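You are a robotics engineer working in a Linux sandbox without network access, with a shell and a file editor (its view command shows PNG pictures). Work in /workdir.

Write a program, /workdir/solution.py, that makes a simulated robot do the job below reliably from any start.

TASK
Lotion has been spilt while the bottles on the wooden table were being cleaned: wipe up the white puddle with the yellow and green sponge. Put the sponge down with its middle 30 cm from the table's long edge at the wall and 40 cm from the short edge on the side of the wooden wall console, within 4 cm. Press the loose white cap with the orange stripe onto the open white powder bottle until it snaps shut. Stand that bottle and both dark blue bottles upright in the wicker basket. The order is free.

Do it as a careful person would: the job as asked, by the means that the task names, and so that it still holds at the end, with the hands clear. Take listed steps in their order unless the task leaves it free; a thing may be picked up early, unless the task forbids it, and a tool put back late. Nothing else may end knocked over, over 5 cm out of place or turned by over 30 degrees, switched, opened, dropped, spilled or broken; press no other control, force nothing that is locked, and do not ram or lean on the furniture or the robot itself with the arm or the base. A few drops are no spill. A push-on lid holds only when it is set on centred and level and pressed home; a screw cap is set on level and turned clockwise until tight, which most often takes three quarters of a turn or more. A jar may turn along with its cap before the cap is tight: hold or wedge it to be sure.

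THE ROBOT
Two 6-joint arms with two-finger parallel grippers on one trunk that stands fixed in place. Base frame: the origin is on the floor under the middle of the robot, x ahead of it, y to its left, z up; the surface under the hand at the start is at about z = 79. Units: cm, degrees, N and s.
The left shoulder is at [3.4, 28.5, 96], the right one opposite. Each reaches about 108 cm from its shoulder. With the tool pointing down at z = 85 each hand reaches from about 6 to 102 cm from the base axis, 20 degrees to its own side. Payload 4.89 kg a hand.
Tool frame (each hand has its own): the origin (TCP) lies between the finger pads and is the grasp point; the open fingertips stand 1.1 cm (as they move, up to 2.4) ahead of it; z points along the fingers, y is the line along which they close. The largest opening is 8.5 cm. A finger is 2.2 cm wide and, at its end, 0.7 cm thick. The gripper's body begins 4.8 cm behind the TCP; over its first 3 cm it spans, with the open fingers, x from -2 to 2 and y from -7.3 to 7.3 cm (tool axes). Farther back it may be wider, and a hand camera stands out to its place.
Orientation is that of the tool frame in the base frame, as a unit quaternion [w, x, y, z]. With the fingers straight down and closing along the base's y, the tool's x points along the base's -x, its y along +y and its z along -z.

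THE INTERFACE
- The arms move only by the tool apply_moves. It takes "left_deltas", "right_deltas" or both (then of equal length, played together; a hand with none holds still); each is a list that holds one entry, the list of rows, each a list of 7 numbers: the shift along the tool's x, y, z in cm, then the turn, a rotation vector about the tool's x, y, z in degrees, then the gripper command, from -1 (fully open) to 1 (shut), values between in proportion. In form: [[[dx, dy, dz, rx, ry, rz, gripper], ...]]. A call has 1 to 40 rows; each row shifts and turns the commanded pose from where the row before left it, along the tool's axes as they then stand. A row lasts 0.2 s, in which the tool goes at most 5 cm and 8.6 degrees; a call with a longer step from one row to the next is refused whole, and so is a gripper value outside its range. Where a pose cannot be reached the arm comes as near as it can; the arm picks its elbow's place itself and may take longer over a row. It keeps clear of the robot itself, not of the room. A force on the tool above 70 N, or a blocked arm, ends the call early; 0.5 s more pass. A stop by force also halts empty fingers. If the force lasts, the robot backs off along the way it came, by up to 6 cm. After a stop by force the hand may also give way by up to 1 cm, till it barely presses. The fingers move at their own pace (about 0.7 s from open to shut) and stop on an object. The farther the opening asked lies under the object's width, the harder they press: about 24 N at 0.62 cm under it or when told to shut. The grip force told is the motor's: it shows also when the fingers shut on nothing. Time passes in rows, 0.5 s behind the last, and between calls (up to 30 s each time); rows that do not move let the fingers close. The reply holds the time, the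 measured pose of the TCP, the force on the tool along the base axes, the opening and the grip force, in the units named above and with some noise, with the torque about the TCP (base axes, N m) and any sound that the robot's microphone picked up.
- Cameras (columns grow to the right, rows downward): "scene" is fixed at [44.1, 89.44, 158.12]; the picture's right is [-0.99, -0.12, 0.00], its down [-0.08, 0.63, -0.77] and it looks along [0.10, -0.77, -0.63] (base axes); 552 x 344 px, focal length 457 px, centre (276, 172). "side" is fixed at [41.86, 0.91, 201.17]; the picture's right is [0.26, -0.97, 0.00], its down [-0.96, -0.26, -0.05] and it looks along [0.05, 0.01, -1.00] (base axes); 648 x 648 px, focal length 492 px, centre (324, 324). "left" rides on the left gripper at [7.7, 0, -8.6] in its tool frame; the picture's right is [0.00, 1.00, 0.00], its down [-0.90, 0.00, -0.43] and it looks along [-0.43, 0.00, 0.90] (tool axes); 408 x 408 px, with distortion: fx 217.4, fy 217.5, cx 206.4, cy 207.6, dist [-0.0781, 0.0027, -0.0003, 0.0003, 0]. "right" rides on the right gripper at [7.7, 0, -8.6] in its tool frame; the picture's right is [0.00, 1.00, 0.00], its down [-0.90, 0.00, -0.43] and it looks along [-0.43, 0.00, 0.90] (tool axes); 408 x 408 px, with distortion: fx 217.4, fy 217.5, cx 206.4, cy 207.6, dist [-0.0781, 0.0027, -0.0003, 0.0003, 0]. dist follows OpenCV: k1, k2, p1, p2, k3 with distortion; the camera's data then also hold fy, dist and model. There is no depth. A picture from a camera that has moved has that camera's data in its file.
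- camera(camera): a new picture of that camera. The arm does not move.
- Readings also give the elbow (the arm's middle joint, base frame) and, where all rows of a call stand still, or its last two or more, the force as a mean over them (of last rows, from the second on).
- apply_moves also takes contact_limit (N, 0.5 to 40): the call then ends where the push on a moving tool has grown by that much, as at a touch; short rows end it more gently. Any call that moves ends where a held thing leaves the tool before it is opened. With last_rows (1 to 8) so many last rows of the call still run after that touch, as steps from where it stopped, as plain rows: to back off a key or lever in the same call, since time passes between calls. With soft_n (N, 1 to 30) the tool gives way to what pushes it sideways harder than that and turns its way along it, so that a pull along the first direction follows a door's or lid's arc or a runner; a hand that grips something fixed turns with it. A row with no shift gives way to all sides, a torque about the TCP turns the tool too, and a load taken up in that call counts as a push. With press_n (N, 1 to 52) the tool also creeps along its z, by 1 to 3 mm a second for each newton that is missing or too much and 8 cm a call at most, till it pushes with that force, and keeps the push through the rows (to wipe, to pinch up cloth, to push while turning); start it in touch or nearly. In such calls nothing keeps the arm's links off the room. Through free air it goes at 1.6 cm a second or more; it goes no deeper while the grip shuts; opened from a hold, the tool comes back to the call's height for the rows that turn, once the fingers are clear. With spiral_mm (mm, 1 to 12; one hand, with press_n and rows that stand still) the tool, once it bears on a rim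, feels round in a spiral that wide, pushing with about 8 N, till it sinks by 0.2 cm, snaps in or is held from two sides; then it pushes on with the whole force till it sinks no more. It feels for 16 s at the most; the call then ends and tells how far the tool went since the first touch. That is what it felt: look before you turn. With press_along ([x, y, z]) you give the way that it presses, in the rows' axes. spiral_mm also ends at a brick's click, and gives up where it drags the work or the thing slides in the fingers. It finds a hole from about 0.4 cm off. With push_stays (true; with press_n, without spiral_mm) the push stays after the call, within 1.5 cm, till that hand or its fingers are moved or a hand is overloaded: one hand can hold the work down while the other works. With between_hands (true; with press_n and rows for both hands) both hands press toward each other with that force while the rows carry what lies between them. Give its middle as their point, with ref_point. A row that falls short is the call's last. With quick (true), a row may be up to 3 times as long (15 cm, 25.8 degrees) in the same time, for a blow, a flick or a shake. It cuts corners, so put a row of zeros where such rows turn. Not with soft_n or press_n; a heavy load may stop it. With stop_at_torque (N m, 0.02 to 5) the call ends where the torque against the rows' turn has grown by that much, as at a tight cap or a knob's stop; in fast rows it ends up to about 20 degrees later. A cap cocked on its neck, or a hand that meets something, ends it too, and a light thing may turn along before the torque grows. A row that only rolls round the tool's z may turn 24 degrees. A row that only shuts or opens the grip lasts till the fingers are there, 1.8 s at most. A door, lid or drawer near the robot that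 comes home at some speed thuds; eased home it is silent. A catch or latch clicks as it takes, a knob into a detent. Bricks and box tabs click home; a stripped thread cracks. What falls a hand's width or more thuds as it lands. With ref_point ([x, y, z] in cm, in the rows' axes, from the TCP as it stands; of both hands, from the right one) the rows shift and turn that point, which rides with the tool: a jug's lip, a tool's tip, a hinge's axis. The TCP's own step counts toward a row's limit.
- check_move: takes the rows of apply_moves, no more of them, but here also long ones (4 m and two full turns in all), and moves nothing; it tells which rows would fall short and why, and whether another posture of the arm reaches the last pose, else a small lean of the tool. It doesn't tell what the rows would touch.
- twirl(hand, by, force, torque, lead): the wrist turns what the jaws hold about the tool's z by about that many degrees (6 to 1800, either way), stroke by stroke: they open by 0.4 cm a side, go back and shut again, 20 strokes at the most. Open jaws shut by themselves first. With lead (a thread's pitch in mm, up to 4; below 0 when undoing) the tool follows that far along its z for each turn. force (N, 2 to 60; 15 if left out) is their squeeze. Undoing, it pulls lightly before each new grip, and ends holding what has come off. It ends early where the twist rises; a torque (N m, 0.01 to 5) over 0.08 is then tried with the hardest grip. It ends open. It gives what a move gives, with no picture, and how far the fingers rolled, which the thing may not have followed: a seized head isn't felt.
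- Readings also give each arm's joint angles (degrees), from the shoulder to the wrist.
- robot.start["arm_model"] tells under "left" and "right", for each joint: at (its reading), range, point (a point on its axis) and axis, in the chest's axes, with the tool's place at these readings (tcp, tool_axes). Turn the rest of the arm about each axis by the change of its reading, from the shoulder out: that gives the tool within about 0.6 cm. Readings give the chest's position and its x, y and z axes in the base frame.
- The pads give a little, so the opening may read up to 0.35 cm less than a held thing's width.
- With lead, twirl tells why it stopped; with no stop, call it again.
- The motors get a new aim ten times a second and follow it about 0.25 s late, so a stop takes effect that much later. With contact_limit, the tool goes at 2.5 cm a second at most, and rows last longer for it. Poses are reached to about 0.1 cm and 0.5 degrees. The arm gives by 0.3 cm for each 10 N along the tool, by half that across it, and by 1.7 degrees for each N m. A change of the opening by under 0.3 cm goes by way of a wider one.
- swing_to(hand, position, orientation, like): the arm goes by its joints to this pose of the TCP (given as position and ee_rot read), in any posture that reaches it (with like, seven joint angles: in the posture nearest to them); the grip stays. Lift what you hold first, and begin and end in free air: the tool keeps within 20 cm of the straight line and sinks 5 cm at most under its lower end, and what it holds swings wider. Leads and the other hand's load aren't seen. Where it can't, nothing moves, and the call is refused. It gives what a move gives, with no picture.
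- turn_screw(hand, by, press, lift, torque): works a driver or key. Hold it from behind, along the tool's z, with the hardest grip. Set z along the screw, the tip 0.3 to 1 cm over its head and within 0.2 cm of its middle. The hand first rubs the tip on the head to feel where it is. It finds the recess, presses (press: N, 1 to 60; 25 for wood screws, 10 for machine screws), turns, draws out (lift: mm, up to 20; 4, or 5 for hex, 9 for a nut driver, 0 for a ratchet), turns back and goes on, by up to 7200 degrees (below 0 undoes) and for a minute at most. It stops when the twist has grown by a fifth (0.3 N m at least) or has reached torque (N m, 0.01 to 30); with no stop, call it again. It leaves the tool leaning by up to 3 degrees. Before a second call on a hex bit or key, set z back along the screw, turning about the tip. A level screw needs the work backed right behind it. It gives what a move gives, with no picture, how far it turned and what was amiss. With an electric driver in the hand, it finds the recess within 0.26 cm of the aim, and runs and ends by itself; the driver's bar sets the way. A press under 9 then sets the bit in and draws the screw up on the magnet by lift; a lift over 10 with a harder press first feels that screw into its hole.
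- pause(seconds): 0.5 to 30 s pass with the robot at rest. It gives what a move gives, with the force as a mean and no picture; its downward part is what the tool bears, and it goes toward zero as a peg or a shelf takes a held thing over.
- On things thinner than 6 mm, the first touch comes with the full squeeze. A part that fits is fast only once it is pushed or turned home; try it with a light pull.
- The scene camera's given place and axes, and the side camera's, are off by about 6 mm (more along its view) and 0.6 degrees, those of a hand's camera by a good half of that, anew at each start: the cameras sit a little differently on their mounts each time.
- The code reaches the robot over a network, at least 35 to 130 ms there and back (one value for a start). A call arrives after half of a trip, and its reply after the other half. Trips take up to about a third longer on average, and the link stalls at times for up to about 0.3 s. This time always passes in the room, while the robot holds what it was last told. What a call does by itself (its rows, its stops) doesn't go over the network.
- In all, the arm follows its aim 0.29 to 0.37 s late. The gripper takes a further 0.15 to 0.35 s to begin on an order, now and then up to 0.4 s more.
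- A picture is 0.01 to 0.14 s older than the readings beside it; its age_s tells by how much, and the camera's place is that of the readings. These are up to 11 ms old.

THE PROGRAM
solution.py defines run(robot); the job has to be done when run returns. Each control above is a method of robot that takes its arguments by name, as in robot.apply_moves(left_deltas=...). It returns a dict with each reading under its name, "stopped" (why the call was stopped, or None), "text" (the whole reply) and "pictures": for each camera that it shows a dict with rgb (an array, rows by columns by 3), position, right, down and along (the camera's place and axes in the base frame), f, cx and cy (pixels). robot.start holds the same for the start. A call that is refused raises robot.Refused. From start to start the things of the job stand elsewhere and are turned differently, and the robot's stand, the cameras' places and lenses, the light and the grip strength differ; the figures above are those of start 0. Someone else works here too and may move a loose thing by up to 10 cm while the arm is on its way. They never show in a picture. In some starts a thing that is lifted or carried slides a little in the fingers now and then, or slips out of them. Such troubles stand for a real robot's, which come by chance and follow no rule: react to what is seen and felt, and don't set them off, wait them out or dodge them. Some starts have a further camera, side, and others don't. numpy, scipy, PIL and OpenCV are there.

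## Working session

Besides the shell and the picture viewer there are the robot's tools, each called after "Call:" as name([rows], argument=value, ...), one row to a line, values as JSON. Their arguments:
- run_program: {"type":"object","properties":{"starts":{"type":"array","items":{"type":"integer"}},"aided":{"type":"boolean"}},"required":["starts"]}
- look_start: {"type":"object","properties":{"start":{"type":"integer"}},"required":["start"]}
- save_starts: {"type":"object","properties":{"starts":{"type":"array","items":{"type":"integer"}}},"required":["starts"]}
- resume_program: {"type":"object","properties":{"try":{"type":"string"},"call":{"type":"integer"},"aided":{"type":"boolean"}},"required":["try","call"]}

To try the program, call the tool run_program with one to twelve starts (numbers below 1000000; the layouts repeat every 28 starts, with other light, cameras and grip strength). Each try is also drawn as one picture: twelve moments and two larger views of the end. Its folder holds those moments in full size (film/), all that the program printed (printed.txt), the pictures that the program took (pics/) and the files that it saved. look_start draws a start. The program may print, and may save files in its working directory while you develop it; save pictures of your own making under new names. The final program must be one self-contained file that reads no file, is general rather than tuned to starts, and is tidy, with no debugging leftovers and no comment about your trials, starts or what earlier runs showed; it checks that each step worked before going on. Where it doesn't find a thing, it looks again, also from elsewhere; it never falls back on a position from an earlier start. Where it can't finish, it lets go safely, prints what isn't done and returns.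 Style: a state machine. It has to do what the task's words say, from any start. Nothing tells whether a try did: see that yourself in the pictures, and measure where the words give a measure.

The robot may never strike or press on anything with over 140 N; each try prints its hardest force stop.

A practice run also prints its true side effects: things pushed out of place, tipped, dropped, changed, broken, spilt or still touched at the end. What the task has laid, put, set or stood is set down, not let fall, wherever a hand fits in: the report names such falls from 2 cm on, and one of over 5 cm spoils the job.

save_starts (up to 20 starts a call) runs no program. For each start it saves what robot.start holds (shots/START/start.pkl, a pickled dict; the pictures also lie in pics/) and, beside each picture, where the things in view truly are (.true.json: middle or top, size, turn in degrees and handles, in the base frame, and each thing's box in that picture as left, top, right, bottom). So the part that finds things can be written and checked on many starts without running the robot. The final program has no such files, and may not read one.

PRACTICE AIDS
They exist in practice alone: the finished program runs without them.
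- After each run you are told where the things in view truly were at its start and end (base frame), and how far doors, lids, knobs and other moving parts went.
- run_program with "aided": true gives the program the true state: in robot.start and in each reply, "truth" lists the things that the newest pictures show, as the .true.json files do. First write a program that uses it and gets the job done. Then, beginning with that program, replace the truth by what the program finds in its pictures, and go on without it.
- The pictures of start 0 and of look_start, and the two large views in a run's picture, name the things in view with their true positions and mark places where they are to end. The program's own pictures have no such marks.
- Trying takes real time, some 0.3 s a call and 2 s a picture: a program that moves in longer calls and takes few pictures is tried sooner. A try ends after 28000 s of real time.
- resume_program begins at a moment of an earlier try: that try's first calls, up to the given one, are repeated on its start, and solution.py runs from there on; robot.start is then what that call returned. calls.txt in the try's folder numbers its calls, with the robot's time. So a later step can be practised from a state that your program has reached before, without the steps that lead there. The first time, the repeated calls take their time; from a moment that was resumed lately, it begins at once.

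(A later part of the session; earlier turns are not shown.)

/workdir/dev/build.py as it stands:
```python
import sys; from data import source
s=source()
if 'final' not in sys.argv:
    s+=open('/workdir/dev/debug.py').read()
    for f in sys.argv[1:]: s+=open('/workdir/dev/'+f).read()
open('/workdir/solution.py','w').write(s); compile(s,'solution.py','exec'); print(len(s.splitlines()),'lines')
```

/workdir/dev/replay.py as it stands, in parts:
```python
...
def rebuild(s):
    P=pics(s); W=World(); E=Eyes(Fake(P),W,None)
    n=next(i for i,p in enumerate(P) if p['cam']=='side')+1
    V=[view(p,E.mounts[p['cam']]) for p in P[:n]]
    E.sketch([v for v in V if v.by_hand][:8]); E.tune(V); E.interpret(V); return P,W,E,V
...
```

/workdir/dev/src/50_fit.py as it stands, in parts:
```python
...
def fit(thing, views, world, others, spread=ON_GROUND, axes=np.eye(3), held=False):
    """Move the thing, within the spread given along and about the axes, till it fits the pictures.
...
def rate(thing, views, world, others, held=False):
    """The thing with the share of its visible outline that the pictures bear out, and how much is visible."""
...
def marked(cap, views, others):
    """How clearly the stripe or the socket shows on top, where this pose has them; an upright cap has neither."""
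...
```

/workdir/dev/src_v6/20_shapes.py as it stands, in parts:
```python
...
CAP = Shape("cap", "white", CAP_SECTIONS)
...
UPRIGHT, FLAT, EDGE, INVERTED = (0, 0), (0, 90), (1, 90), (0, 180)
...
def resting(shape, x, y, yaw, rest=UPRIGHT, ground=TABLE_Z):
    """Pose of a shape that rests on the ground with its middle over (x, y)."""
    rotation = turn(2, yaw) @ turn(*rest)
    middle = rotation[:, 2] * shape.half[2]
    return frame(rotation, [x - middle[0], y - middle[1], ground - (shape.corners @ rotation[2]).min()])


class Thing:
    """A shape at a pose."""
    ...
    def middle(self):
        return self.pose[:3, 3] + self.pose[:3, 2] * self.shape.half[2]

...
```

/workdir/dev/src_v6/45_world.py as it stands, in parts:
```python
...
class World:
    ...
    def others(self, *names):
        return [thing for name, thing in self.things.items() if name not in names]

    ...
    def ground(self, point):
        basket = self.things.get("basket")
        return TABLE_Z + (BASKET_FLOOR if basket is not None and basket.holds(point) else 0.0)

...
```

```bash
cd /workdir/dev; cat > t_x3.py <<'E'
from replay import *
P,W,E,V=rebuild('030_start512')
print({n:(t.middle.round(1).tolist(),round(t.lean)) for n,t in W.things.items()})
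c=W.things['cap']; O=W.others('cap')
for rest,dy in ((UPRIGHT,0),(INVERTED,0),(FLAT,0),(FLAT,180)):
    t=fit(Thing(CAP,resting(CAP,*c.middle[:2],c.yaw+dy,rest,W.ground(c.middle))),V,W,O); print(rest,dy,round(rate(t,V,W,O).share,2),round(marked(t,V,O),3))
E
(timeout 500 python t_x3.py > o1.txt 2>&1 &) ; cat t_plan.py; cat o1.txt; sleep 45; cat o1.txt
```

```text
from data import *
import time
exec(source(80))
CL=pickle.load(open('clutter59.pkl','rb'))
class B: pass
def world(s):
    L,tab=layout(s); W=World(); W.table=Table(frame(np.eye(3),tab)); W.clutter=CL[0]; W.clutter_origin=CL[1]+tab
    nb=0
    for k,x,y,yaw in L:
        sh={'blue':BLUE,'green':GREEN,'powder':POWDER,'basket':BASKET,'sponge':SPONGE,'cap':CAP}[k]
        n={'blue':['blue bottle','other blue bottle'][nb%2],'green':'green bottle','powder':'powder bottle'}.get(k,k); nb+=k=='blue'
        W.things[n]=Thing(sh,resting(sh,x,y,yaw))
    g=level_grid(np.array(tab)+[-7.5,-29.5,0],np.array(tab)+[-2.5,-24.5,0],0.2).reshape(-1,3).astype(float); W.spill=g
    return W
def job(W):
    J=Job.__new__(Job); J.world=W; J.planner=P=Planner(W,{}); P.tools.update({h:P.park(h) for h in HANDS}); J.eyes=B(); J.eyes.shapes=dict(WANTED)
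    J.tries=Counter(); J.surveys_in_vain=1; J.wiped=False; return J
def simulate(J):
    W,P=J.world,J.planner; out=''
    for _ in range(10):
        if J.choose()!=J.take: break
        t,g=J.task,J.grasp; th=W.things[t.name]; load=Load(t.name,th.shape,inverse(g.pose)@th.pose)
        P.tools.update({h:P.park(h) for h in HANDS})
        c,p=P.placing(g.hand,load,g.width,t.spots()); spot=p@load.hold
        r1=P.route(g.hand,backed(g.pose,APPROACH),open_gap(g.width)); hv=P.lookout(g.hand,load,g.width,p) if t.state==J.cap else raised(p,P.hover(th.shape,spot)); r2=P.route(g.hand,hv,g.width,load,start=raised(g.pose,LIFT))
        if t.state==J.cap and P.route(g.hand,raised(p,3),g.width,load,start=hv) is None: out+=' NOSEAT'
        W.things[t.name]=Thing(th.shape,spot)
        r3=P.route(g.hand,P.park(g.hand),open_gap(g.width),start=backed(p,APPROACH))
        out+=f' {t.name[:2]}{"*" if t.delay>90 else ""} {g.hand[0]} c{g.cost:.1f}+{c:.1f} t{tool_angles(g.pose)[1]:.0f} w{g.width:.0f}{" @%.0f"%W.things["basket"].local(spot[:3,3])[0] if t.state==J.put and t.name!="sponge" else ""}{"" if all(r is not None for r in (r1,r2,r3)) else " NOROUTE"+str([r is None for r in (r1,r2,r3)])};'
        if t.state==J.cap: del W.things['cap']; J.eyes.shapes['powder bottle']=CAPPED; W.things['powder bottle']=Thing(CAPPED,W.things['powder bottle'].pose)
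        if t.state==J.wipe:
            if P.stroke(g.hand,load,4.3,W.spill) is None: out+=' NOSTROKE'
            W.spill=W.spill[:0]; J.wiped=True; W.things['sponge']=Thing(SPONGE,resting(SPONGE,*W.table.sponge_goal[:2],0))
    return out+' '+str(J.undone() or '')
if __name__=='__main__':
  for s in (map(int,sys.argv[1:]) if sys.argv[1:] else range(28)):
    t0=time.time(); print(s,simulate(job(world(s))),round(time.time()-t0),flush=True)
{'basket': ([41.1, 31.9, 84.5], 0), 'blue bottle': ([89.2, -23.5, 88.8], 0), 'other blue bottle': ([78.2, -3.1, 88.8], 0), 'powder bottle': ([41.1, 31.9, 87.1], 0), 'green bottle': ([91.1, 30.2, 88.4], 0), 'cap': ([61.8, 34.2, 81.0], 90), 'sponge': ([40.0, -15.8, 80.6], 0)}
(0, 0) 0 0.75 0.0
(0, 180) 0 0.79 -0.156
(0, 90) 0 0.87 0.151
(0, 90) 180 0.83 -0.169
```

```bash
cd /workdir/dev; cat src/45_world.py src/60_plan.py
```

```text
# ------------------------------------------------------------------ the model of the table

class Table:
    """The table top: its middle, with x toward the wall and y away from the console."""

    def __init__(self, pose):
        self.pose, self.half = pose, np.array(TABLE_SIZE) / 2

    def local(self, points):
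        return (points - self.pose[:3, 3]) @ self.pose[:3, :3]

    def outline(self, margin=0.0):
        """Points round the edge of the top."""
        t = np.linspace(-1, 1, 12)
        edge = np.vstack([np.stack([t, 0 * t + side], 1)[:, ::order] for side in (-1, 1) for order in (-1, 1)])
        return apply(self.pose, np.append(edge * (self.half + margin), 0 * edge[:, :1], 1))

    def inset(self, points):
        """How far the points lie inside the edge."""
        return (self.half - np.abs(self.local(points)[..., :2])).min(-1)

    def distance(self, points):
        """Distance of points from the table and from the wall behind it."""
        local = self.local(points)
        return np.minimum(np.maximum(local[..., 2], -self.inset(points)), self.half[0] + 0.8 - local[..., 0])

    @property
    def sponge_goal(self):
        return apply(self.pose, np.array([[self.half[0] - SPONGE_FROM_WALL, SPONGE_FROM_END - self.half[1], 0]]))[0]


def level_grid(low, high, step, heights=(TABLE_Z,)):
    """Points (height, x, y, 3) of a level grid."""
    z, x, y = np.meshgrid(heights, np.arange(low[0], high[0], step), np.arange(low[1], high[1], step), indexing="ij")
    return np.stack([x, y, z], -1).astype(np.float32)


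class World:
    """What the robot knows: the table, the things it has a shape for, and the room taken by all else."""

    def __init__(self):
        self.fixed_cameras = []
        self.table = None
        self.things = {}
        self.lost, self.fallen = set(), set()
        self.spill = np.zeros((0, 3))
        self.clutter = None
        self.clutter_origin = None

    def others(self, *names):
        return [thing for name, thing in self.things.items() if name not in names]

    @contextlib.contextmanager
    def supposing(self, poses):
        """Have the named things at other poses, or away for None, for a while, to think ahead."""
        standing = {name: self.things.pop(name) for name in poses}
        self.things.update({name: Thing(standing[name].shape, pose) for name, pose in poses.items() if pose is not None})
        try:
            yield
        finally:
            self.things.update(standing)

    def astray(self, name):
        """Whether a thing has fallen, or lies tipped over, and has not been set right since."""
        return name in self.fallen or not self.things[name].upright

    def in_basket(self, thing):
        return thing.shape is not BASKET and "basket" in self.things and self.things["basket"].holds(thing.middle)

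    def ground(self, point):
        basket = self.things.get("basket")
        return TABLE_Z + (BASKET_FLOOR if basket is not None and basket.holds(point) else 0.0)

    def clutter_distance(self, points):
        cells = np.rint(points - self.clutter_origin).astype(np.intp)
        inside = np.clip(cells, 0, np.array(self.clutter.shape) - 1)
        return self.clutter[inside[..., 0], inside[..., 1], inside[..., 2]] + np.abs(cells - inside).max(-1)

    def distance(self, points, skip=(), enough=8.0):
        """Distance of points from everything but the table and the named things, cut off at enough."""
        out = np.minimum(self.clutter_distance(points), enough)
        for thing in self.others(*skip):
            near = ((points - thing.middle) ** 2).sum(-1) < (np.linalg.norm(thing.shape.half) + enough) ** 2
            if near.any():
                out[near] = np.minimum(out[near], thing.distance(points[near]))
        return out


# ------------------------------------------------------------------ planning

Load = namedtuple("Load", "name shape hold tipped", defaults=[False])
Grasp = namedtuple("Grasp", "cost name hand pose width gap")
Plan = namedtuple("Plan", "cost grasp spot")
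NO_PLAN = Plan(np.inf, None, None)
HAND_BALLS = np.array([[0, 0, -1, 5.5], [0, 0, -7, 7.5], [7.5, 0, -10, 3.5], [0, 0, -12, 5.5]])
APPROACH, LIFT, HEADROOM, DRAG = 7.0, 3.0, 4.0, 4.0
HALFWAY = np.array([62.0, 0.0, TABLE_Z])
SLOTS = (0.0, -9.0, 9.0)
USUAL_COST = 3.5
ROW_SHIFT, ROW_TURN, ROW_JOINT = 4.4, 7.5, 11.0
NARROW, WIDE, ROUND = (0, 180), (90, 270), range(0, 360, 15)
LEANS = (0, 15, 30, 45, 55, 65, -20, -40, -55)

STEEP, OVER = (55, 65, -55, -65), (80, 95, 110, 125, -80, -95, -110, -125)
ALL_ROUND = range(-135, 181, 15)

# Where to take each shape: the width between the fingers, then height, azimuths, tilts, how far the TCP
# stays back from the shape's axis, a cost, and rolls if any. The powder bottle is held on its shoulder's
# edge, since a pad that ends just under that edge hooks into it. The dearer grips are for fallen things.
GRIPS = {
    BLUE: [(4.1, 17.5, NARROW, LEANS, 0.0, 0.0), (4.1, 18.4, ROUND, LEANS, 0.0, 0.5),
           (4.1, 18.2, ROUND, STEEP, 0.8, 2.0), (4.1, 17.8, ROUND, OVER, 0.8, 8.0),
           (7.7, 10.5, WIDE, STEEP + OVER, 0.4, 5.0), (4.4, 10.5, NARROW, STEEP + OVER, 1.0, 5.0)],
    POWDER: [(4.1, 12.2, np.add(NARROW, skew), LEANS, 0.0, abs(skew) / 12) for skew in (0, -12, 12, -24, 24)]
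    + [(7.0, 12.2, WIDE, LEANS, 0.0, 2.5), (7.0, 8.0, WIDE, STEEP + OVER, 0.4, 3.0),
       (4.1, 8.0, NARROW, STEEP + OVER, 1.0, 4.0)],
    CAP: [(4.1, 3.2, np.add(NARROW, skew), (0, 15, 30, -15, -30), 0.0, abs(skew) / 6) for skew in (0, -15, 15)]
    + [(7.0, 2.8, WIDE, (0, 15, 30, -15, -30), 0.0, 4.0), (7.0, 2.0, WIDE, ALL_ROUND, 0.8, 6.0),
       (4.1, 2.0, NARROW, ALL_ROUND, 1.2, 6.0), (4.1, 2.0, ROUND, (0,), 1.2, 50.0, 90, -90)],
    SPONGE: [(6.4, 2.8, NARROW, (0, 15, 30, -15, -30), 0.0, 0.0), (6.4, 1.6, NARROW, (45, -45), 1.5, 0.0)],
}
GRIPS[CAPPED] = [(width, 13.4 if height > 10 else height, azimuths, tilts, back + more, cost + more)
                 for width, height, azimuths, tilts, back, cost in GRIPS[POWDER] for more in (0.0, 0.8)]


@functools.lru_cache(maxsize=None)
def grips(shape):
    """For each width of a grip on this shape, the tool poses in the shape's frame and their costs."""
    ways, level = {}, 1.0 if shape.height > 10 else 30.0
    for width, height, azimuths, tilts, back, cost, *rolls in GRIPS[shape]:
        for azimuth, tilt, roll in itertools.product(azimuths, tilts, rolls or [0]):
            ways.setdefault(width, []).append((backed(tool_pose(height * UP, azimuth, tilt, roll), back),
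                                               cost + level * (min(abs(tilt), 65) / 55) ** 2 + (tilt < 0)))
    return {width: [np.array(column) for column in zip(*rows)] for width, rows in ways.items()}


def open_gap(width, play=2.8):
    """The opening with which the fingers come to a thing of this width, and leave it."""
    return min(width + play, OPEN)


def shut_gap(shape, width):
    """The opening to ask for so as to hold a thing; the soft sponge is only squeezed a little."""
    return 0.67 * width if shape is SPONGE else 0.0


def backed(poses, distance):
    """Tool poses drawn back along their own z."""
    return poses @ frame(np.eye(3), [0, 0, -distance])


def raised(poses, height):
    return frame(np.eye(3), height * UP) @ poses


class Planner:
    """Finds grasps, places and paths that keep the arm clear of everything in the world."""

    def __init__(self, world, tools):
        self.world, self.tools = world, tools
        self.random = np.random.default_rng(0)
        self.failures = []

    def park(self, hand):
        """A pose as far out of the other arm's way as the arm can swing, with the table in the camera's view."""
        places = np.array([[52, 36, 134], [52, 42, 134], [56, 54, 130], [52, 64, 128], [45, 66, 124], [38, 70, 122]])
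        poses = tool_pose(places * [1, SIDE[hand], 1], np.full(len(places), -40.0 * SIDE[hand]), 10.0)
        far_off = tool_pose([30.0, -80.0 * SIDE[hand], 120.0], 0.0)
        room = np.minimum.accumulate(self.slack(hand, poses, other=far_off))
        return poses[np.flatnonzero(room >= min(room[0], 0.5))[-1]]

    def slack(self, hand, poses, gap=OPEN, load=None, target=None, skip=None, other=None, sag=0.0):
        """For each pose, the room (cm) beyond the least that is allowed; -inf where it is out of reach.

        The fingers may come close to the target and the load may touch it; the skipped thing does not count.
        The load needs room down to sag below it.
        Until the table is mapped, the fingers stay above the tallest things and the links above the basket.
        """
        _, good, links = solve_arm(hand, poses)
        out = np.full(len(poses), -np.inf)
        if not good.any():
            return out
        world, poses = self.world, poses[good]
        centres, radii = link_balls(links)
        centres = centres[good]
        fingers = apply(poses, gripper_points(round(gap, 1)))
        skip = (load.name if load else skip,)
        if world.clutter is None:
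            off_front = np.maximum(centres[..., ::2] * [-1, 1] - [-FRONT_X, TABLE_Z + BASKET.height], 0)
            rooms = [fingers[..., 2] - TABLE_Z - TALLEST, np.linalg.norm(off_front, axis=-1) - radii - 0.5]
        else:
            rooms = [np.minimum(world.distance(centres, skip, 12.0), world.table.distance(centres)) - radii - 1.0,
                     world.distance(fingers, skip + (target,)) - 0.6,
                     4 * (world.table.distance(fingers + (1.0 if load else 0.3) * UP) - 0.4)]
        if target is not None:
            rooms.append(4 * (world.things[target].distance(fingers) - 0.2))
        balls = HAND_BALLS
        if load:
            skin = apply(poses @ load.hold, load.shape.skin)
            rooms += [world.distance(skin, skip + (target,)) - 0.3, world.table.distance(skin + 3 * UP) - 0.3,
                      np.where(skin[..., 2] < TABLE_Z - 1, -1.0, 3.0)]
            if sag:
                rooms.append(world.distance(skin - sag * UP, skip + (target,)) - 0.3)
            axis = apply(load.hold, np.outer([0.2, 0.5, 0.8], UP) * load.shape.height)
            balls = np.vstack([balls, np.append(axis, np.full((3, 1), 4.5), 1)])
        own = apply(poses, balls[:, :3])
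        apart = np.linalg.norm(own[:, :, None] - centres[:, None, :23], axis=-1) - balls[:, 3, None] - radii[:23]
        rooms.append(apart.min(2) - 1.0)
        idle = other_hand(hand)
        other = self.tools[idle] if other is None else other
        their, their_radii = link_balls(solve_arm(idle, other[None])[2])
        their = np.vstack([their[0], apply(other, HAND_BALLS[:, :3]), *world.fixed_cameras])
        their_radii = np.concatenate([their_radii, HAND_BALLS[:, 3], np.ones(len(world.fixed_cameras))])
        apart = np.linalg.norm(np.concatenate([centres, own], 1)[:, :, None] - their, axis=-1)
        rooms.append((apart - their_radii).min(2) - np.append(radii, balls[:, 3]) - 3.0)
        out[good] = np.min([room.min(1) for room in rooms], 0)
        return out

    @staticmethod
    def strain(hand, poses):
        """A cost that grows toward the joints' limits and into the other arm's half of the table."""
        joints = solve_arm(hand, poses)[0]
        spare = np.minimum(joints - JOINT_LOW, JOINT_HIGH - joints)
        crossing = np.maximum(-SIDE[hand] * poses[:, 1, 3], 0) / 30
        return (np.maximum(1 - spare / 25, 0) ** 2).sum(1) * 2 + (joints[:, 5] / 200) ** 2 + crossing

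    def sweep(self, hand, stages, cost, limit):
        """Rank candidates that each pass through several stages (poses, options of slack) of a move."""
        alive = np.ones(len(cost), bool)
        for poses, _ in stages:
            alive &= solve_arm(hand, poses)[1]
        cost = cost + np.max([self.strain(hand, poses) for poses, _ in stages], 0)
        order, ranked = np.flatnonzero(alive)[np.argsort(cost[alive])], []
        other = self.park(other_hand(hand))
        for start in range(0, len(order), 40):
            batch, least = order[start:start + 40], 3.0
            for poses, options in stages:
                if len(batch):
                    least = np.minimum(least, self.slack(hand, poses[batch], other=other, **options))
                    batch, least = batch[least >= 0], least[least >= 0]
            ranked += [(cost[k] + 0.8 * max(2.2 - room, 0) ** 2, k) for k, room in zip(batch, np.atleast_1d(least))]
            if len(ranked) >= limit and sorted(ranked)[limit - 1][0] <= cost[order[start:start + 41][-1]] + 0.3:
                break
        return sorted(ranked)[:limit]

    def grasps(self, name, limit=12):
        """Ways to take a thing and lift it, the best first; with the fingers less open, if it has fallen.

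        A way costs more if the thing's weight would twist it in the fingers, or if one like it has failed.
        """
        thing, found = self.world.things[name], []
        heights = (0, LIFT, 8, BASKET.height + 2) if self.world.in_basket(thing) else (0, LIFT)
        for width, (poses, cost) in grips(thing.shape).items():
            poses, gap = thing.pose @ poses, open_gap(width, 1.4) if self.world.astray(name) else open_gap(width)
            cost = cost + 0.8 * np.abs((np.cross(thing.middle - poses[:, :3, 3], UP) * poses[:, :3, 1]).sum(1))
            stages = [(backed(poses, share * APPROACH), dict(gap=gap, target=name)) for share in (0, 0.4, 1)]
            stages += [(raised(poses, height), dict(gap=width, skip=name)) for height in heights]
            for hand in HANDS:
                doubt = sum(1.5 + 4 * ((poses[:, :3, :3] * failed.pose[:3, :3]).sum((1, 2)) > 2.8)
                            for failed in self.failures if (failed.name, failed.hand) == (name, hand))
                found += [Grasp(total, name, hand, poses[k], width, gap)
                          for total, k in self.sweep(hand, stages, cost + doubt, limit)]
        return sorted(found, key=lambda grasp: grasp.cost)

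    def hover(self, shape, spot):
        """How high over its spot a load waits for the last look: clear of the basket's rim, if it is to go in."""
        inside = self.world.in_basket(Thing(shape, spot))
        return max(TABLE_Z + BASKET.height + 3.5 - spot[2, 3] if inside else 0, 4.0)

    def placing(self, hand, load, width, spots):
        """The cost and tool pose of the best way to leave the load at one of the spots (poses, costs)."""
        if not len(spots[0]):
            return np.inf, None
        poses, hover = spots[0] @ inverse(load.hold), self.hover(load.shape, spots[0][0])
        onto = "powder bottle" if spots[0][0][2, 3] > TABLE_Z + SHOULDER - 1 else None
        stages = [(raised(poses, share * hover), dict(gap=width, load=load, target=onto))
                  for share in (0, 0.3, 0.65, 1)]
        stages += [(backed(poses, distance), dict(gap=open_gap(width), skip=load.name, target=onto))
                   for distance in (0, APPROACH)]
        ranked = self.sweep(hand, stages, spots[1], 1)
        return (ranked[0][0], poses[ranked[0][1]]) if ranked else (np.inf, None)

    def lookout(self, hand, load, gap, pose):
        """A pose over and beside the one for capping, from which the hand's camera sees past the cap."""
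        poses = np.array([raised(pose, height) @ frame(np.eye(3), [-shift, 0, 0])
                          for shift in (6, 4, 2, 0) for height in (5, 8, 11, 4)])
        return poses[np.argmax(np.minimum(self.slack(hand, poses, gap, load), 1.0))]

    def table_spots(self, name, near, anyhow=False):
        """Poses for a thing on the open table, with costs that grow with the distance from a point.

        If it may rest anyhow, the other ways cost much more; least where a hand can then come from the side to turn it.
        """
        world = self.world
        shape, corners = world.things[name].shape, world.table.outline()
        places = level_grid(corners.min(0), corners.max(0), 4.0).reshape(-1, 3).astype(float)
        room = np.minimum(world.distance(places + 0.4 * UP, (name,), 14.0), world.table.inset(places))
        room = np.minimum(room, np.linalg.norm(places[:, None] - world.spill, axis=2).min(1, initial=20.0))
        cost = 0.04 * np.linalg.norm((places - near)[:, :2], axis=1) + 0.4 * np.maximum(13 - room, 0)
        cost[(room < 6) | np.array([world.ground(place) > TABLE_Z for place in places])] = np.inf
        chosen = [k for k in np.argsort(cost)[:40] if cost[k] < np.inf]
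        rests = {UPRIGHT: 0, FLAT: 70, INVERTED: 130, EDGE: 130} if shape is CAP else {UPRIGHT: 0, FLAT: 70}
        ways = list(itertools.product(rests if anyhow else [UPRIGHT], chosen, range(0, 360, 30)))
        poses = np.array([resting(shape, *places[k, :2], yaw, rest) for rest, k, yaw in ways]).reshape(-1, 4, 4)
        cost, tipped = np.array([cost[k] + rests[rest] for rest, k, _ in ways]), poses[:, 2, 2] < 0.5
        side = np.where(poses[tipped, 2, 2:3] < -0.5, poses[tipped, :3, 1], poses[tipped, :3, 2])
        reaching = backed(tool_pose(apply(poses[tipped], shape.half[2:] * UP[None])[:, 0], heading(-side), 42), APPROACH)
        room = [self.slack(hand, reaching, skip=name, other=self.park(other_hand(hand))) for hand in HANDS]
        cost[tipped] += 30 * (np.max(room, 0) < 1.5) + 3 * side[:, 0]
        return np.vstack([poses, poses @ frame(turn(2, 180), 0)]), np.tile(cost, 2)

    def transfer(self, name, spots):
        """The best way to bring a thing to one of the spots: its whole cost, the grasp and the spot."""
        thing, best = self.world.things[name], NO_PLAN
        for grasp in self.grasps(name):
            if grasp.cost >= best.cost:
                break
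            load = Load(name, thing.shape, inverse(grasp.pose) @ thing.pose)
            cost, pose = self.placing(grasp.hand, load, grasp.width, spots)
            if grasp.cost + cost < best.cost:
                best = Plan(grasp.cost + cost, grasp, pose @ load.hold)
        return best

    def drag(self, name):
        """The best way to draw a thing into more open room with the shut fingertips on its top.

        The plan's grasp is where the tool begins, and its spot is where the tool ends.
        """
        world, thing = self.world, self.world.things[name]
        shifts = DRAG * turn(2, np.array(ROUND))[:, :, 0]
        skins = apply(thing.pose, thing.shape.skin) + 0.4 * UP + np.multiply.outer([1 / 3, 2 / 3, 1], shifts[:, None])
        room = np.minimum(world.distance(skins, (name,), 5.0), world.table.inset(skins)).min(2)
        shift = shifts[np.argmax(room.sum(0) - 0.1 * np.linalg.norm(thing.middle + shifts - HALFWAY, axis=1))]
        top = thing.middle + UP / (np.abs(thing.pose[2, :3]) / thing.shape.half).max()
        azimuths, tilts = (grid.ravel() for grid in np.meshgrid(ROUND, (0, 15, 30, -15, -30)))
        starts = backed(tool_pose(top, azimuths, tilts), finger_reach(0))
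        ends = frame(np.eye(3), shift) @ starts
        stages = [(raised(poses, height), dict(gap=0, skip=name)) for poses in (starts, ends) for height in (0, APPROACH)]
        plans = [Plan(cost, Grasp(cost, name, hand, starts[k], 0, 0), ends[k])
                 for hand in HANDS for cost, k in self.sweep(hand, stages, np.abs(tilts) / 20, 1)]
        return min(plans, key=lambda plan: plan.cost, default=NO_PLAN)

    def packing(self, names):
        """How much harder than usual it is to stand these bottles in the basket, in the best order and slots."""
        best = np.inf if names else 0.0
        for name in names:
            for slot in free_slots(self.world, name):
                plan = self.transfer(name, basket_spots(self.world, name, slot))
                extra = max(plan.cost - USUAL_COST, 0)
                if extra < best:
                    with self.world.supposing({name: plan.spot}):
                        best = min(best, extra + self.packing([other for other in names if other != name]))
                if best == 0:
                    return best
        return best

    def stroke(self, hand, load, gap, patch):
        """Tool poses that wipe over these points in widening circles, or None if there is no room for that."""
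        angles = np.arange(0.0, 1441, 30)
        spiral = np.minimum(angles / 230, 1)[:, None] * turn(2, angles)[:, :, 0]
        spots = sponge_spots((patch.min(0) + patch.max(0)) / 2)[0]
        overhang = [np.maximum(np.abs(apply(inverse(spot), patch)) - SPONGE.half, 0).max() for spot in spots]
        poses = spots @ inverse(load.hold)
        cost = overhang + np.array([gulf(self.tools[hand], pose)[1] for pose in poses]) / 120
        for radius in (2.0, 1.2):
            stages = [(frame(np.eye(3), shift) @ poses, dict(gap=gap, load=load))
                      for shift in (*(radius * spiral[-12::2]), 4 * UP)]
            for _, k in self.sweep(hand, stages, cost, 1):
                return frame(np.eye(3), radius * spiral) @ poses[k]
        return None

    def route(self, hand, goal, gap=OPEN, load=None, start=None, other=None):
        """Poses, one for each row, that lead to the goal through free air; None if no way is found."""
        start = self.tools[hand] if start is None else start
        first, last = polar(hand, start), polar(hand, goal)
        last[3] = first[3] + wrap(last[3] - first[3])
        best = (np.inf, None)
        for count, corners in enumerate(self.detours(first, last)):
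            if count >= 24 and best[1] is not None:
                break
            knots = np.vstack([np.linspace(a, b, int(stride(a, b) * 2.5) + 2)[:-1]
                               for a, b in zip(corners, corners[1:])] + [corners[-1]])
            poses = cartesian(hand, knots)
            joints, good, _ = solve_arm(hand, poses)
            gone = np.append(0, np.cumsum(np.maximum(stride(knots[:-1], knots[1:]),
                                                     np.abs(np.diff(joints, axis=0)).max(1) / ROW_JOINT)))
            if not (good[-1] and good[gone > 0.5].all()) or np.diff(gone).max() > 2.5 or gone[-1] >= best[0]:
                continue
            room = self.slack(hand, poses, gap, load, other=other, sag=HEADROOM)
            room[~good] = room[good][0]
            leaving = np.where(np.logical_and.accumulate(room < 0), min(room[0] - 0.4, 0), 0)
            if (room < np.minimum(leaving, room[-1] - 0.1 + gone[-1] - gone)).any():
                continue
            cost = gone[-1] + len(corners) + 1.5 * np.trapezoid(np.maximum(3 - room, 0) ** 2, gone)
            if cost < best[0]:
                best = (cost, (knots, gone, room))
        return None if best[1] is None else cartesian(hand, paced(*best[1], 0.75 if load else 1.0))

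    def detours(self, first, last):
        """Corner lists of paths to try: straight, over the top, and then by way of random places."""
        others = last - [0, 0, 0, 360 * np.sign(last[3] - first[3]), 0, 0]
        for end in (last, others):
            yield [first, end]
        for rise, radius, end in itertools.product((0, 6, 12, 19, 27), (110, 85), (last, others)):
            height = min(first[2], end[2]) + rise if rise else max(first[2], end[2])
            vias = [np.array([min(p[0], radius), p[1], max(p[2], height), *p[3:]]) for p in (first, end)]
            yield [first, *vias, end]
        for _ in range(500):
            end = last if self.random.random() < 0.7 else others
            vias = [p + [-self.random.uniform(0, 6), 0, self.random.uniform(0, 20), 0, 0, 0] for p in (first, end)]
            middle = first + (end - first) * self.random.random(6)
            middle[[0, 2]] = self.random.uniform(35, 85), self.random.uniform(100, 135)
            yield [first, vias[0], middle, vias[1], end]


def polar(hand, pose):
    """A tool pose as radius and bearing from the arm's base, height, azimuth, tilt and roll."""
    offset = pose[:3, 3] - arm_base(hand)
    return np.array([np.hypot(*offset[:2]), heading(offset), pose[2, 3], *tool_angles(pose)])


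def cartesian(hand, knots):
    radius, bearing, height, azimuth, tilt, roll = knots.T
    level = arm_base(hand)[:2] + radius[:, None] * turn(2, bearing)[:, :2, 0]
    return tool_pose(np.append(level, height[:, None], 1), azimuth, tilt, roll)


def stride(a, b):
    """How many rows at full pace lie between polar poses."""
    d = b - a
    shift = np.sqrt(d[..., 0] ** 2 + (np.radians(d[..., 1]) * np.maximum(a[..., 0], b[..., 0])) ** 2 + d[..., 2] ** 2)
    return np.maximum(shift / ROW_SHIFT, np.linalg.norm(d[..., 3:], axis=-1) / ROW_TURN)


def paced(knots, gone, room, top):
    """One knot for each row: slow at the ends, in corners and where there is little room."""
    keep = np.append(True, np.diff(gone) > 1e-6)
    knots, gone, room = knots[keep], gone[keep], room[keep]
    if len(knots) < 3:
        return knots[-1:]
    steps = np.diff(gone)
    ways = np.diff(knots, axis=0) * [1, 1.2, 1, 0.3, 0.4, 0.4]
    ways /= np.linalg.norm(ways, axis=1, keepdims=True)
    pace = np.clip(0.3 + 0.15 * room, 0.25, top)
    pace[1:-1] = np.minimum(pace[1:-1], np.clip((ways[1:] * ways[:-1]).sum(1), 0.45, 1) ** 2)
    pace[[0, -1]] = 0.15
    pace = np.sqrt((pace ** 2 + 0.4 * np.abs(gone[:, None] - gone)).min(1))
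    time = np.append(0, np.cumsum(2 * steps / (pace[1:] + pace[:-1])))
    ticks = np.linspace(0, time[-1], int(np.ceil(time[-1])) + 1)[1:]
    return np.stack([np.interp(ticks, time, column) for column in knots.T], 1)


def taken_slots(world, name):
    """Where along the basket the things other than this one stand in it."""
    return [world.things["basket"].local(thing.middle)[0] for thing in world.others(name) if world.in_basket(thing)]


def free_slots(world, name):
    return [slot for slot in SLOTS if all(abs(slot - taken) > 4 for taken in taken_slots(world, name))]


def basket_spots(world, name, slot):
    """Poses for a bottle standing in the basket, with costs that favour this slot and room for the others."""
    x, y, yaw = (g.ravel() for g in np.meshgrid([-9.5, -8, -4.5, -1.5, 0, 1.5, 4.5, 8, 9.5], [-2.5, 0, 2.5], ROUND))
    off = np.abs(x - slot)
    cost = np.where(off < 5, 0.5 * off, 20 + 0.1 * off) + 0.1 * np.abs(y) + 0.6 * np.cos(np.radians(yaw)) ** 2
    if world.things[name].shape is not BLUE:
        cost += 0.1 * np.abs(x)
    for taken in taken_slots(world, name):
        cost += np.maximum(8.5 - np.abs(x - taken), 0)
    return world.things["basket"].pose @ frame(turn(2, yaw), np.stack([x, y, 0 * x + BASKET_FLOOR], 1)), cost


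def sponge_spots(point, leeway=0.0):
    """Poses for the sponge flat on the table with its middle over this point or, at a cost, that far from it."""
    places = [point] + [point + leeway * flat(angle) for angle in range(0, 360, 45) if leeway]
    poses = np.array([resting(SPONGE, *place[:2], yaw) for place in places for yaw in ROUND])
    return poses, 4 * np.linalg.norm((poses[:, :3, 3] - point)[:, :2], axis=1)


def seats(bottle):
    """The two poses of the cap, home on this bottle."""
    return bottle.pose @ frame(turn(2, np.array([0.0, 180.0])), SHOULDER * UP), np.zeros(2)
```

```bash
cd /workdir/dev; cat src/70_body.py src/40_view.py
```

```text
# ------------------------------------------------------------------ moving

class Body:
    """Plays moves on the robot and keeps its latest readings."""

    def __init__(self, robot, world):
        self.robot, self.world = robot, world
        self.tools, self.gaps, self.sounds = {}, {}, []
        self.hand, self.load = None, None
        self.note(robot.start)
        self.aims, self.openings = dict(self.tools), dict(self.gaps)
        self.planner = Planner(world, self.tools)

    def note(self, reply):
        self.reply = reply
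        for hand in HANDS:
            rotation = Rotation.from_quat(np.roll(reply[hand + "_ee_rot"], -1)).as_matrix()
            self.tools[hand] = frame(rotation, reply[hand + "_position"])
            self.gaps[hand] = reply[hand + "_finger_gap"]
        self.sounds += re.findall("snap|pop|thud", str(reply.get("heard", "")))
        if self.load:
            self.hold(self.hand, self.load)

    def hold(self, hand, load):
        self.hand, self.load = hand, load
        self.world.things[load.name] = Thing(load.shape, self.tools[hand] @ load.hold)

    def load_of(self, hand):
        return self.load if hand == self.hand else None

    def force(self, hand):
        return np.array(self.reply.get(hand + "_mean force", self.reply[hand + "_force"]), float)

    def laden(self, hand):
        """Whether a bottle's weight hangs on the hand."""
        self.play(hand, [], still=3)
        return self.force(hand)[2] < -1.0

    def gripping(self):
        return self.gaps[self.hand] > 1.0 and self.reply[self.hand + "_grip_force"] > 1.5

    def play(self, hand, poses, still=0, **options):
        """Run through the poses, one a row; tells why the move stopped, or None."""
        aims = [self.aims[hand], *poses]
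        aims += aims[-1:] * still
        steps = [inverse(a) @ b for a, b in zip(aims, aims[1:])]
        grip = float(np.clip(1 - 2 * self.openings[hand] / OPEN, -1, 1))
        rows = np.array([[*step[:3, 3], *Rotation.from_matrix(step[:3, :3]).as_rotvec(True), grip] for step in steps])
        for part in np.array_split(np.arange(len(rows)), (len(rows) + 39) // 40):
            self.note(self.robot.apply_moves(**{hand + "_deltas": [rows[part].tolist()]}, **options))
            stopped = self.reply["stopped"]
            self.aims[hand] = self.tools[hand] if stopped or "press_n" in options else aims[part[-1] + 1]
            if self.load and not self.gripping():
                lost, self.load = self.load, None
                del self.world.things[lost.name]
                raise Dropped(lost.name)
            if stopped:
                return stopped
        return None

    def lines(self, hand, corners, pace=1.0, still=0, **options):
        """Go straight from corner to corner at that many cm a row."""
        poses = []
        for start, goal in zip([self.aims[hand], *corners], corners):
            shift = goal[:3, 3] - start[:3, 3]
            spin = Rotation.from_matrix(start[:3, :3].T @ goal[:3, :3]).as_rotvec(True)
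            count = int(max(np.linalg.norm(shift) / pace, np.linalg.norm(spin) / min(3 * pace, ROW_TURN))) + 1
            poses += [frame(start[:3, :3] @ rotation_of(spin * k / count), start[:3, 3] + shift * k / count)
                      for k in range(1, count + 1)]
        return self.play(hand, poses, still, **options)

    def line(self, hand, goal, pace=1.0, still=0, **options):
        return self.lines(hand, [goal], pace, still, **options)

    def settle(self, hand, goal, within):
        """Make up for the arm's give till the tool is that close to the goal."""
        for _ in range(4):
            distance, angle = gulf(self.tools[hand], goal)
            if distance < within and angle < 8 * within:
                return
            if distance > 4 or angle > 12:
                raise Trouble("the arm fell short")
            if self.line(hand, self.aims[hand] @ inverse(self.tools[hand]) @ goal, still=1, contact_limit=6):
                raise Trouble("the %s hand met something" % hand)

    def travel(self, hand, goal, within=0.7):
        """Go to the goal through free air, with whatever the hand holds."""
        if (gulf(self.tools[hand], goal) < [0.5, 1.0]).all():
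            return
        gap = max(self.gaps[hand], self.openings[hand])
        poses = self.planner.route(hand, goal, gap, self.load_of(hand), self.aims[hand])
        if poses is None:
            raise Trouble("no free way for the %s arm" % hand)
        if self.play(hand, poses, still=1):
            raise Trouble("the %s arm was stopped on its way" % hand)
        self.settle(hand, goal, within)

    def park(self, hand):
        self.travel(hand, self.planner.park(hand))

    def set_gap(self, hand, opening):
        """Open or shut the fingers with the arm at rest."""
        if abs(opening - self.openings[hand]) > 0.2:
            self.openings[hand] = opening
            self.play(hand, [], still=1)

    def let_go(self):
        """Open the fingers round the load, wider if its weight still hangs on them, and draw them off it."""
        hand, self.load = self.hand, None
        for opening in (open_gap(self.gaps[hand]), OPEN):
            self.set_gap(hand, opening)
            if not self.laden(hand):
                break
        self.line(hand, backed(self.aims[hand], APPROACH), 1.0)

    def lower(self):
        """Leave the load on whatever is straight below it."""
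        lowest = np.vstack(self.world.things[self.load.name].parts())[:, 2].min()
        self.line(self.hand, raised(self.aims[self.hand], TABLE_Z - 2 - lowest), 0.5, contact_limit=3.5)
        self.let_go()

    def back_off(self, hand):
        """Open the empty fingers and raise them off whatever is near."""
        self.set_gap(hand, OPEN)
        heights = np.arange(1.0, 11)
        way_up = np.array([raised(self.aims[hand], height) for height in heights])
        room = self.planner.slack(hand, np.vstack([self.aims[hand][None], way_up]))
        free = np.logical_and.accumulate(room[1:] > min(room[0], 0) - 0.5)
        if free.any():
            self.line(hand, way_up[free][-1])


# ------------------------------------------------------------------ pictures

UNSEEN, WOOD, WHITE, NAVY, LEAF, YELLOW, PALE, WICKER, OTHER = range(9)
COLOURS = {"white": [WHITE], "blue": [NAVY], "pale": [WHITE, PALE], "sponge": [LEAF, YELLOW], "wicker": [WICKER]}
WOOD_WARMTH = 0.385


def grown(mask, pixels):
    """A mask made wider (or narrower, below 0) by that many pixels."""
    if pixels:
        disc = cv2.getStructuringElement(cv2.MORPH_ELLIPSE, (2 * abs(pixels) + 1,) * 2)
        mask = (cv2.dilate if pixels > 0 else cv2.erode)(mask.astype(np.uint8), disc)
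    return mask > 0


def tints(rgb):
    """For each pixel: how much redder than green and how much greener than blue it is (as logs), and its green."""
    red, green, blue = np.moveaxis(cv2.GaussianBlur(rgb[..., :3].astype(np.float32), (0, 0), 0.8) + 4, -1, 0)
    return np.log(red / green), np.log(green / blue), green


def white_balance(rgb):
    """Gains that take a camera's colour cast out: the wood sets the one for red, grey things the one for blue."""
    warm, yellow, green = tints(rgb)
    wood = (yellow > 0.6) & (warm > 0.05)
    red = WOOD_WARMTH - np.median(warm[wood]) if wood.mean() > 0.05 else 0.0
    grey = (np.abs(warm + red + 0.05) < 0.08) & (np.abs(yellow) < 0.35) & (green > 40)
    blue = np.median(yellow[grey]) - 0.02 if grey.mean() > 0.03 else 0.0
    return np.exp([red, 0.0, blue])


def sort_colours(rgb):
    """The colour class of each pixel, and its brightness as against the wood in the same picture."""
    warm, yellow, green = tints(rgb)
    wood = (yellow > 0.64) & (warm > 0.24) & (warm < 0.7)
    light = green / (np.median(green[wood]) if wood.sum() > 500 else 85)
    grain = cv2.blur(np.abs(np.log(green / cv2.blur(green, (7, 7)))), (7, 7))
    wood |= (yellow > 0.4) & (warm > 0.29) & (warm < 0.6) & (grain < 0.03) & (light > 0.5)
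    wicker = (warm > 0.08) & (warm < 0.4) & (yellow > 0.16) & (yellow < 0.64) & (light < 1.7)
    bluish = (yellow < -0.04) & (warm > -0.4) & (warm < 0.3) & (light > 0.12)
    navy = bluish & (yellow < -0.28)
    navy |= bluish & (warm > 0.04) & (light < 0.8) & grown(navy, 8)
    classes = [(WOOD, wood),
               (NAVY, grown(grown(navy, 2), -2)),
               (WHITE, (np.abs(warm) < 0.19) & (np.abs(yellow - 0.04) < 0.2) & (light > 0.8)),
               (LEAF, (warm < -0.25) & (yellow > 0.05)),
               (YELLOW, (warm < 0.24) & (yellow > 0.55)),
               (PALE, (warm < 0.02) & (yellow > 0.2) & (light > 0.8)),
               (WICKER, cv2.blur(wicker.astype(np.float32), (5, 5)) > 0.5)]
    return np.select([mask for _, mask in classes], [label for label, _ in classes], OTHER).astype(np.uint8), light


class View:
    """One picture as a pinhole camera sees it, with the robot itself masked out."""

    def __init__(self, name, picture, mount, gains, tools, gaps, carried=()):
        self.name, self.mount, self.by_hand = name, mount, name in HANDS
        self.given = frame(np.array([picture[k] for k in ("right", "down", "along")], float).T, picture["position"])
        self.pose = self.given @ frame(rotation_of(mount[3:]), mount[:3])
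        self.focal = float(picture["f"])
        self.centre = np.array([picture["cx"], picture["cy"]], float) - 0.5
        rgb = np.clip(picture["rgb"][..., :3] * gains + 0.5, 0, 255).astype(np.uint8)
        inside = np.ones(rgb.shape[:2], np.uint8)
        if picture.get("dist") is not None:
            border = 20
            lens = np.array([[self.focal, 0, self.centre[0]], [0, picture.get("fy", self.focal), self.centre[1]],
                             [0, 0, 1]])
            self.centre += border
            ideal = np.array([[self.focal, 0, self.centre[0]], [0, self.focal, self.centre[1]], [0, 0, 1]])
            size = (rgb.shape[1] + 2 * border, rgb.shape[0] + 2 * border)
            maps = cv2.initUndistortRectifyMap(lens, np.array(picture["dist"], float), None, ideal, size, cv2.CV_32F)
            rgb = cv2.remap(rgb, *maps, cv2.INTER_CUBIC, borderMode=cv2.BORDER_REPLICATE)
            inside = cv2.remap(inside, *maps, cv2.INTER_NEAREST)
        self.rgb, self.size = rgb, rgb.shape[:2]
        self.colours, self.light = sort_colours(rgb)
        self.colours[(inside == 0) | self.robot_mask(tools, gaps)] = UNSEEN
        self.carried = self.silhouette([part for thing in carried for part in thing.parts()], 5)
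        self.masks = {}

    def remount(self):
        self.pose = self.given @ frame(rotation_of(self.mount[3:]), self.mount[:3])

    def project(self, points):
        """Pixel places and depths of points."""
        local = (points - self.pose[:3, 3]) @ self.pose[:3, :3]
        depth = np.maximum(local[..., 2], 0.5)
        return local[..., :2] * (self.focal / depth)[..., None] + self.centre, local[..., 2]

    def lookup(self, image, points):
        """What an image of this view holds where the points appear; 0 outside of it."""
        pixels, depth = self.project(points)
        return self.at(image, pixels) * (depth > 1)

    def at(self, image, pixels):
        column, row = np.moveaxis(np.rint(np.clip(pixels, -1, 5000)).astype(np.intp), -1, 0)
        inside = (column >= 0) & (column < self.size[1]) & (row >= 0) & (row < self.size[0])
        return image[row * inside, column * inside] * inside

    def silhouette(self, parts, grow=0):
        """Mask of the convex hulls of these sets of points."""
        mask = np.zeros(self.size, np.uint8)
        for part in parts:
            pixels, depth = self.project(part)
            if depth.max() > 1:
                hull = cv2.convexHull(np.rint(np.clip(pixels[depth > 1], -4000, 4000) * 16).astype(np.int32))
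                cv2.fillConvexPoly(mask, hull, 1, shift=4)
        return grown(mask, grow)

    def robot_mask(self, tools, gaps):
        mask = np.zeros(self.size, bool)
        for hand, tool in tools.items():
            blocks = [apply(tool, block_points(block)) for block in gripper_blocks(gaps[hand])]
            if hand == self.name:
                dark = (self.colours == OTHER) | (self.light < 0.45) & (self.colours != NAVY)
                near = self.silhouette(blocks[:8], 14)
                near[-90:] = True
                mask |= self.silhouette(blocks[:8], 1) | grown(near & grown(grown(dark, -1), 1), 2)
                continue
            arm = self.silhouette(blocks, 6).astype(np.uint8)
            centres, radii = link_balls(solve_arm(hand, tool[None])[2])
            arm |= (np.linalg.norm(centres[0] - self.pose[:3, 3], axis=1) < 2.2 * radii).any()
            for pixel, depth, radius in zip(*self.project(centres[0]), radii + 1.8):
                if depth > 1.5 * radius and np.abs(pixel).max() < 3000:
                    slant = np.sqrt(1 + ((pixel - self.centre) ** 2).sum() / self.focal ** 2)
                    cv2.circle(arm, tuple(map(int, pixel)), int(self.focal * radius * slant / depth), 1, -1)
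            mask |= (arm > 0) & ((self.colours != WOOD) | (self.light < 0.5))
        return mask

    def match(self, colour, table, held=False):
        """1 where the picture has this colour, -1 where it has another and 0 where it cannot tell.

        Beyond the table, white things cannot be told from the wall.
        """
        if (colour, held) not in self.masks:
            own = np.isin(self.colours, COLOURS[colour])
            known = (self.colours != UNSEEN) & (held | ~self.carried)
            if WHITE in COLOURS[colour]:
                known &= self.silhouette([table.outline(-1.0)]) | ~(own | (self.colours == OTHER))
            self.masks[colour, held] = (np.where(own, 1, -1) * known).astype(np.int8)
        return self.masks[colour, held]
```

```bash
cd /workdir/dev; python build.py final; awk 'length>120{print FILENAME":"FNR": "length": "$0}' src/*.py; python -m pyflakes ../solution.py 2>&1 | head; python - <<'E'
import ast,re,collections
s=open('/workdir/solution.py').read(); t=ast.parse(s)
names=set()
for n in ast.walk(t):
    if isinstance(n,(ast.FunctionDef,ast.ClassDef)): names.add(n.name)
    if isinstance(n,ast.Name) and isinstance(n.ctx,ast.Store): names.add(n.id)
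    if isinstance(n,ast.Attribute) and isinstance(n.ctx,ast.Store): names.add(n.attr)
    if isinstance(n,ast.arg): names.add(n.arg)
    if isinstance(n,(ast.Import,ast.ImportFrom)):
        for a in n.names: names.add((a.asname or a.name).split('.')[0])
print([n for n in names if len(re.findall(r'\b'+n+r'\b',s))<2])
# unused locals/args
for f in ast.walk(t):
    if isinstance(f,ast.FunctionDef):
        st={n.id for n in ast.walk(f) if isinstance(n,ast.Name) and isinstance(n.ctx,ast.Store)}|{a.arg for a in f.args.args}
        ld={n.id for n in ast.walk(f) if isinstance(n,ast.Name) and isinstance(n.ctx,ast.Load)}
        u=st-ld-{'_','self'}
        if u: print(f.name,u)
E
grep -n "#" ../solution.py | grep -v "# ------"
```

```text
2000 lines
src/45_world.py:57: 121:         self.things.update({name: Thing(standing[name].shape, pose) for name, pose in poses.items() if pose is not None})
src/60_plan.py:219: 121:         reaching = backed(tool_pose(apply(poses[tipped], shape.half[2:] * UP[None])[:, 0], heading(-side), 42), APPROACH)
src/60_plan.py:250: 122:         stages = [(raised(poses, height), dict(gap=0, skip=name)) for poses in (starts, ends) for height in (0, APPROACH)]
python3.13: No module named pyflakes
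[]
175:# Spots on the cap's orange stripe and in its socket: the spot, white on both sides of it, and its normal.
180:# How a thing can rest: the axis about which it has tipped from upright, and how far.
183:TIPPING = 14.0  # a bottle that leans less than this falls back on its foot
908:# Where to take each shape: the width between the fingers, then height, azimuths, tilts, how far the TCP
909:# stays back from the shape's axis, a cost, and rolls if any. The powder bottle is held on its shoulder's
910:# edge, since a pad that ends just under that edge hooks into it. The dearer grips are for fallen things.
1427:# The left hand camera's place, azimuth and tilt for the views of a survey.
1638:        # A refused call, or a fit or plan that breaks down on odd pictures, is met like any other trouble.
1658:    # ---- what is left to do
1742:    # ---- the states
```

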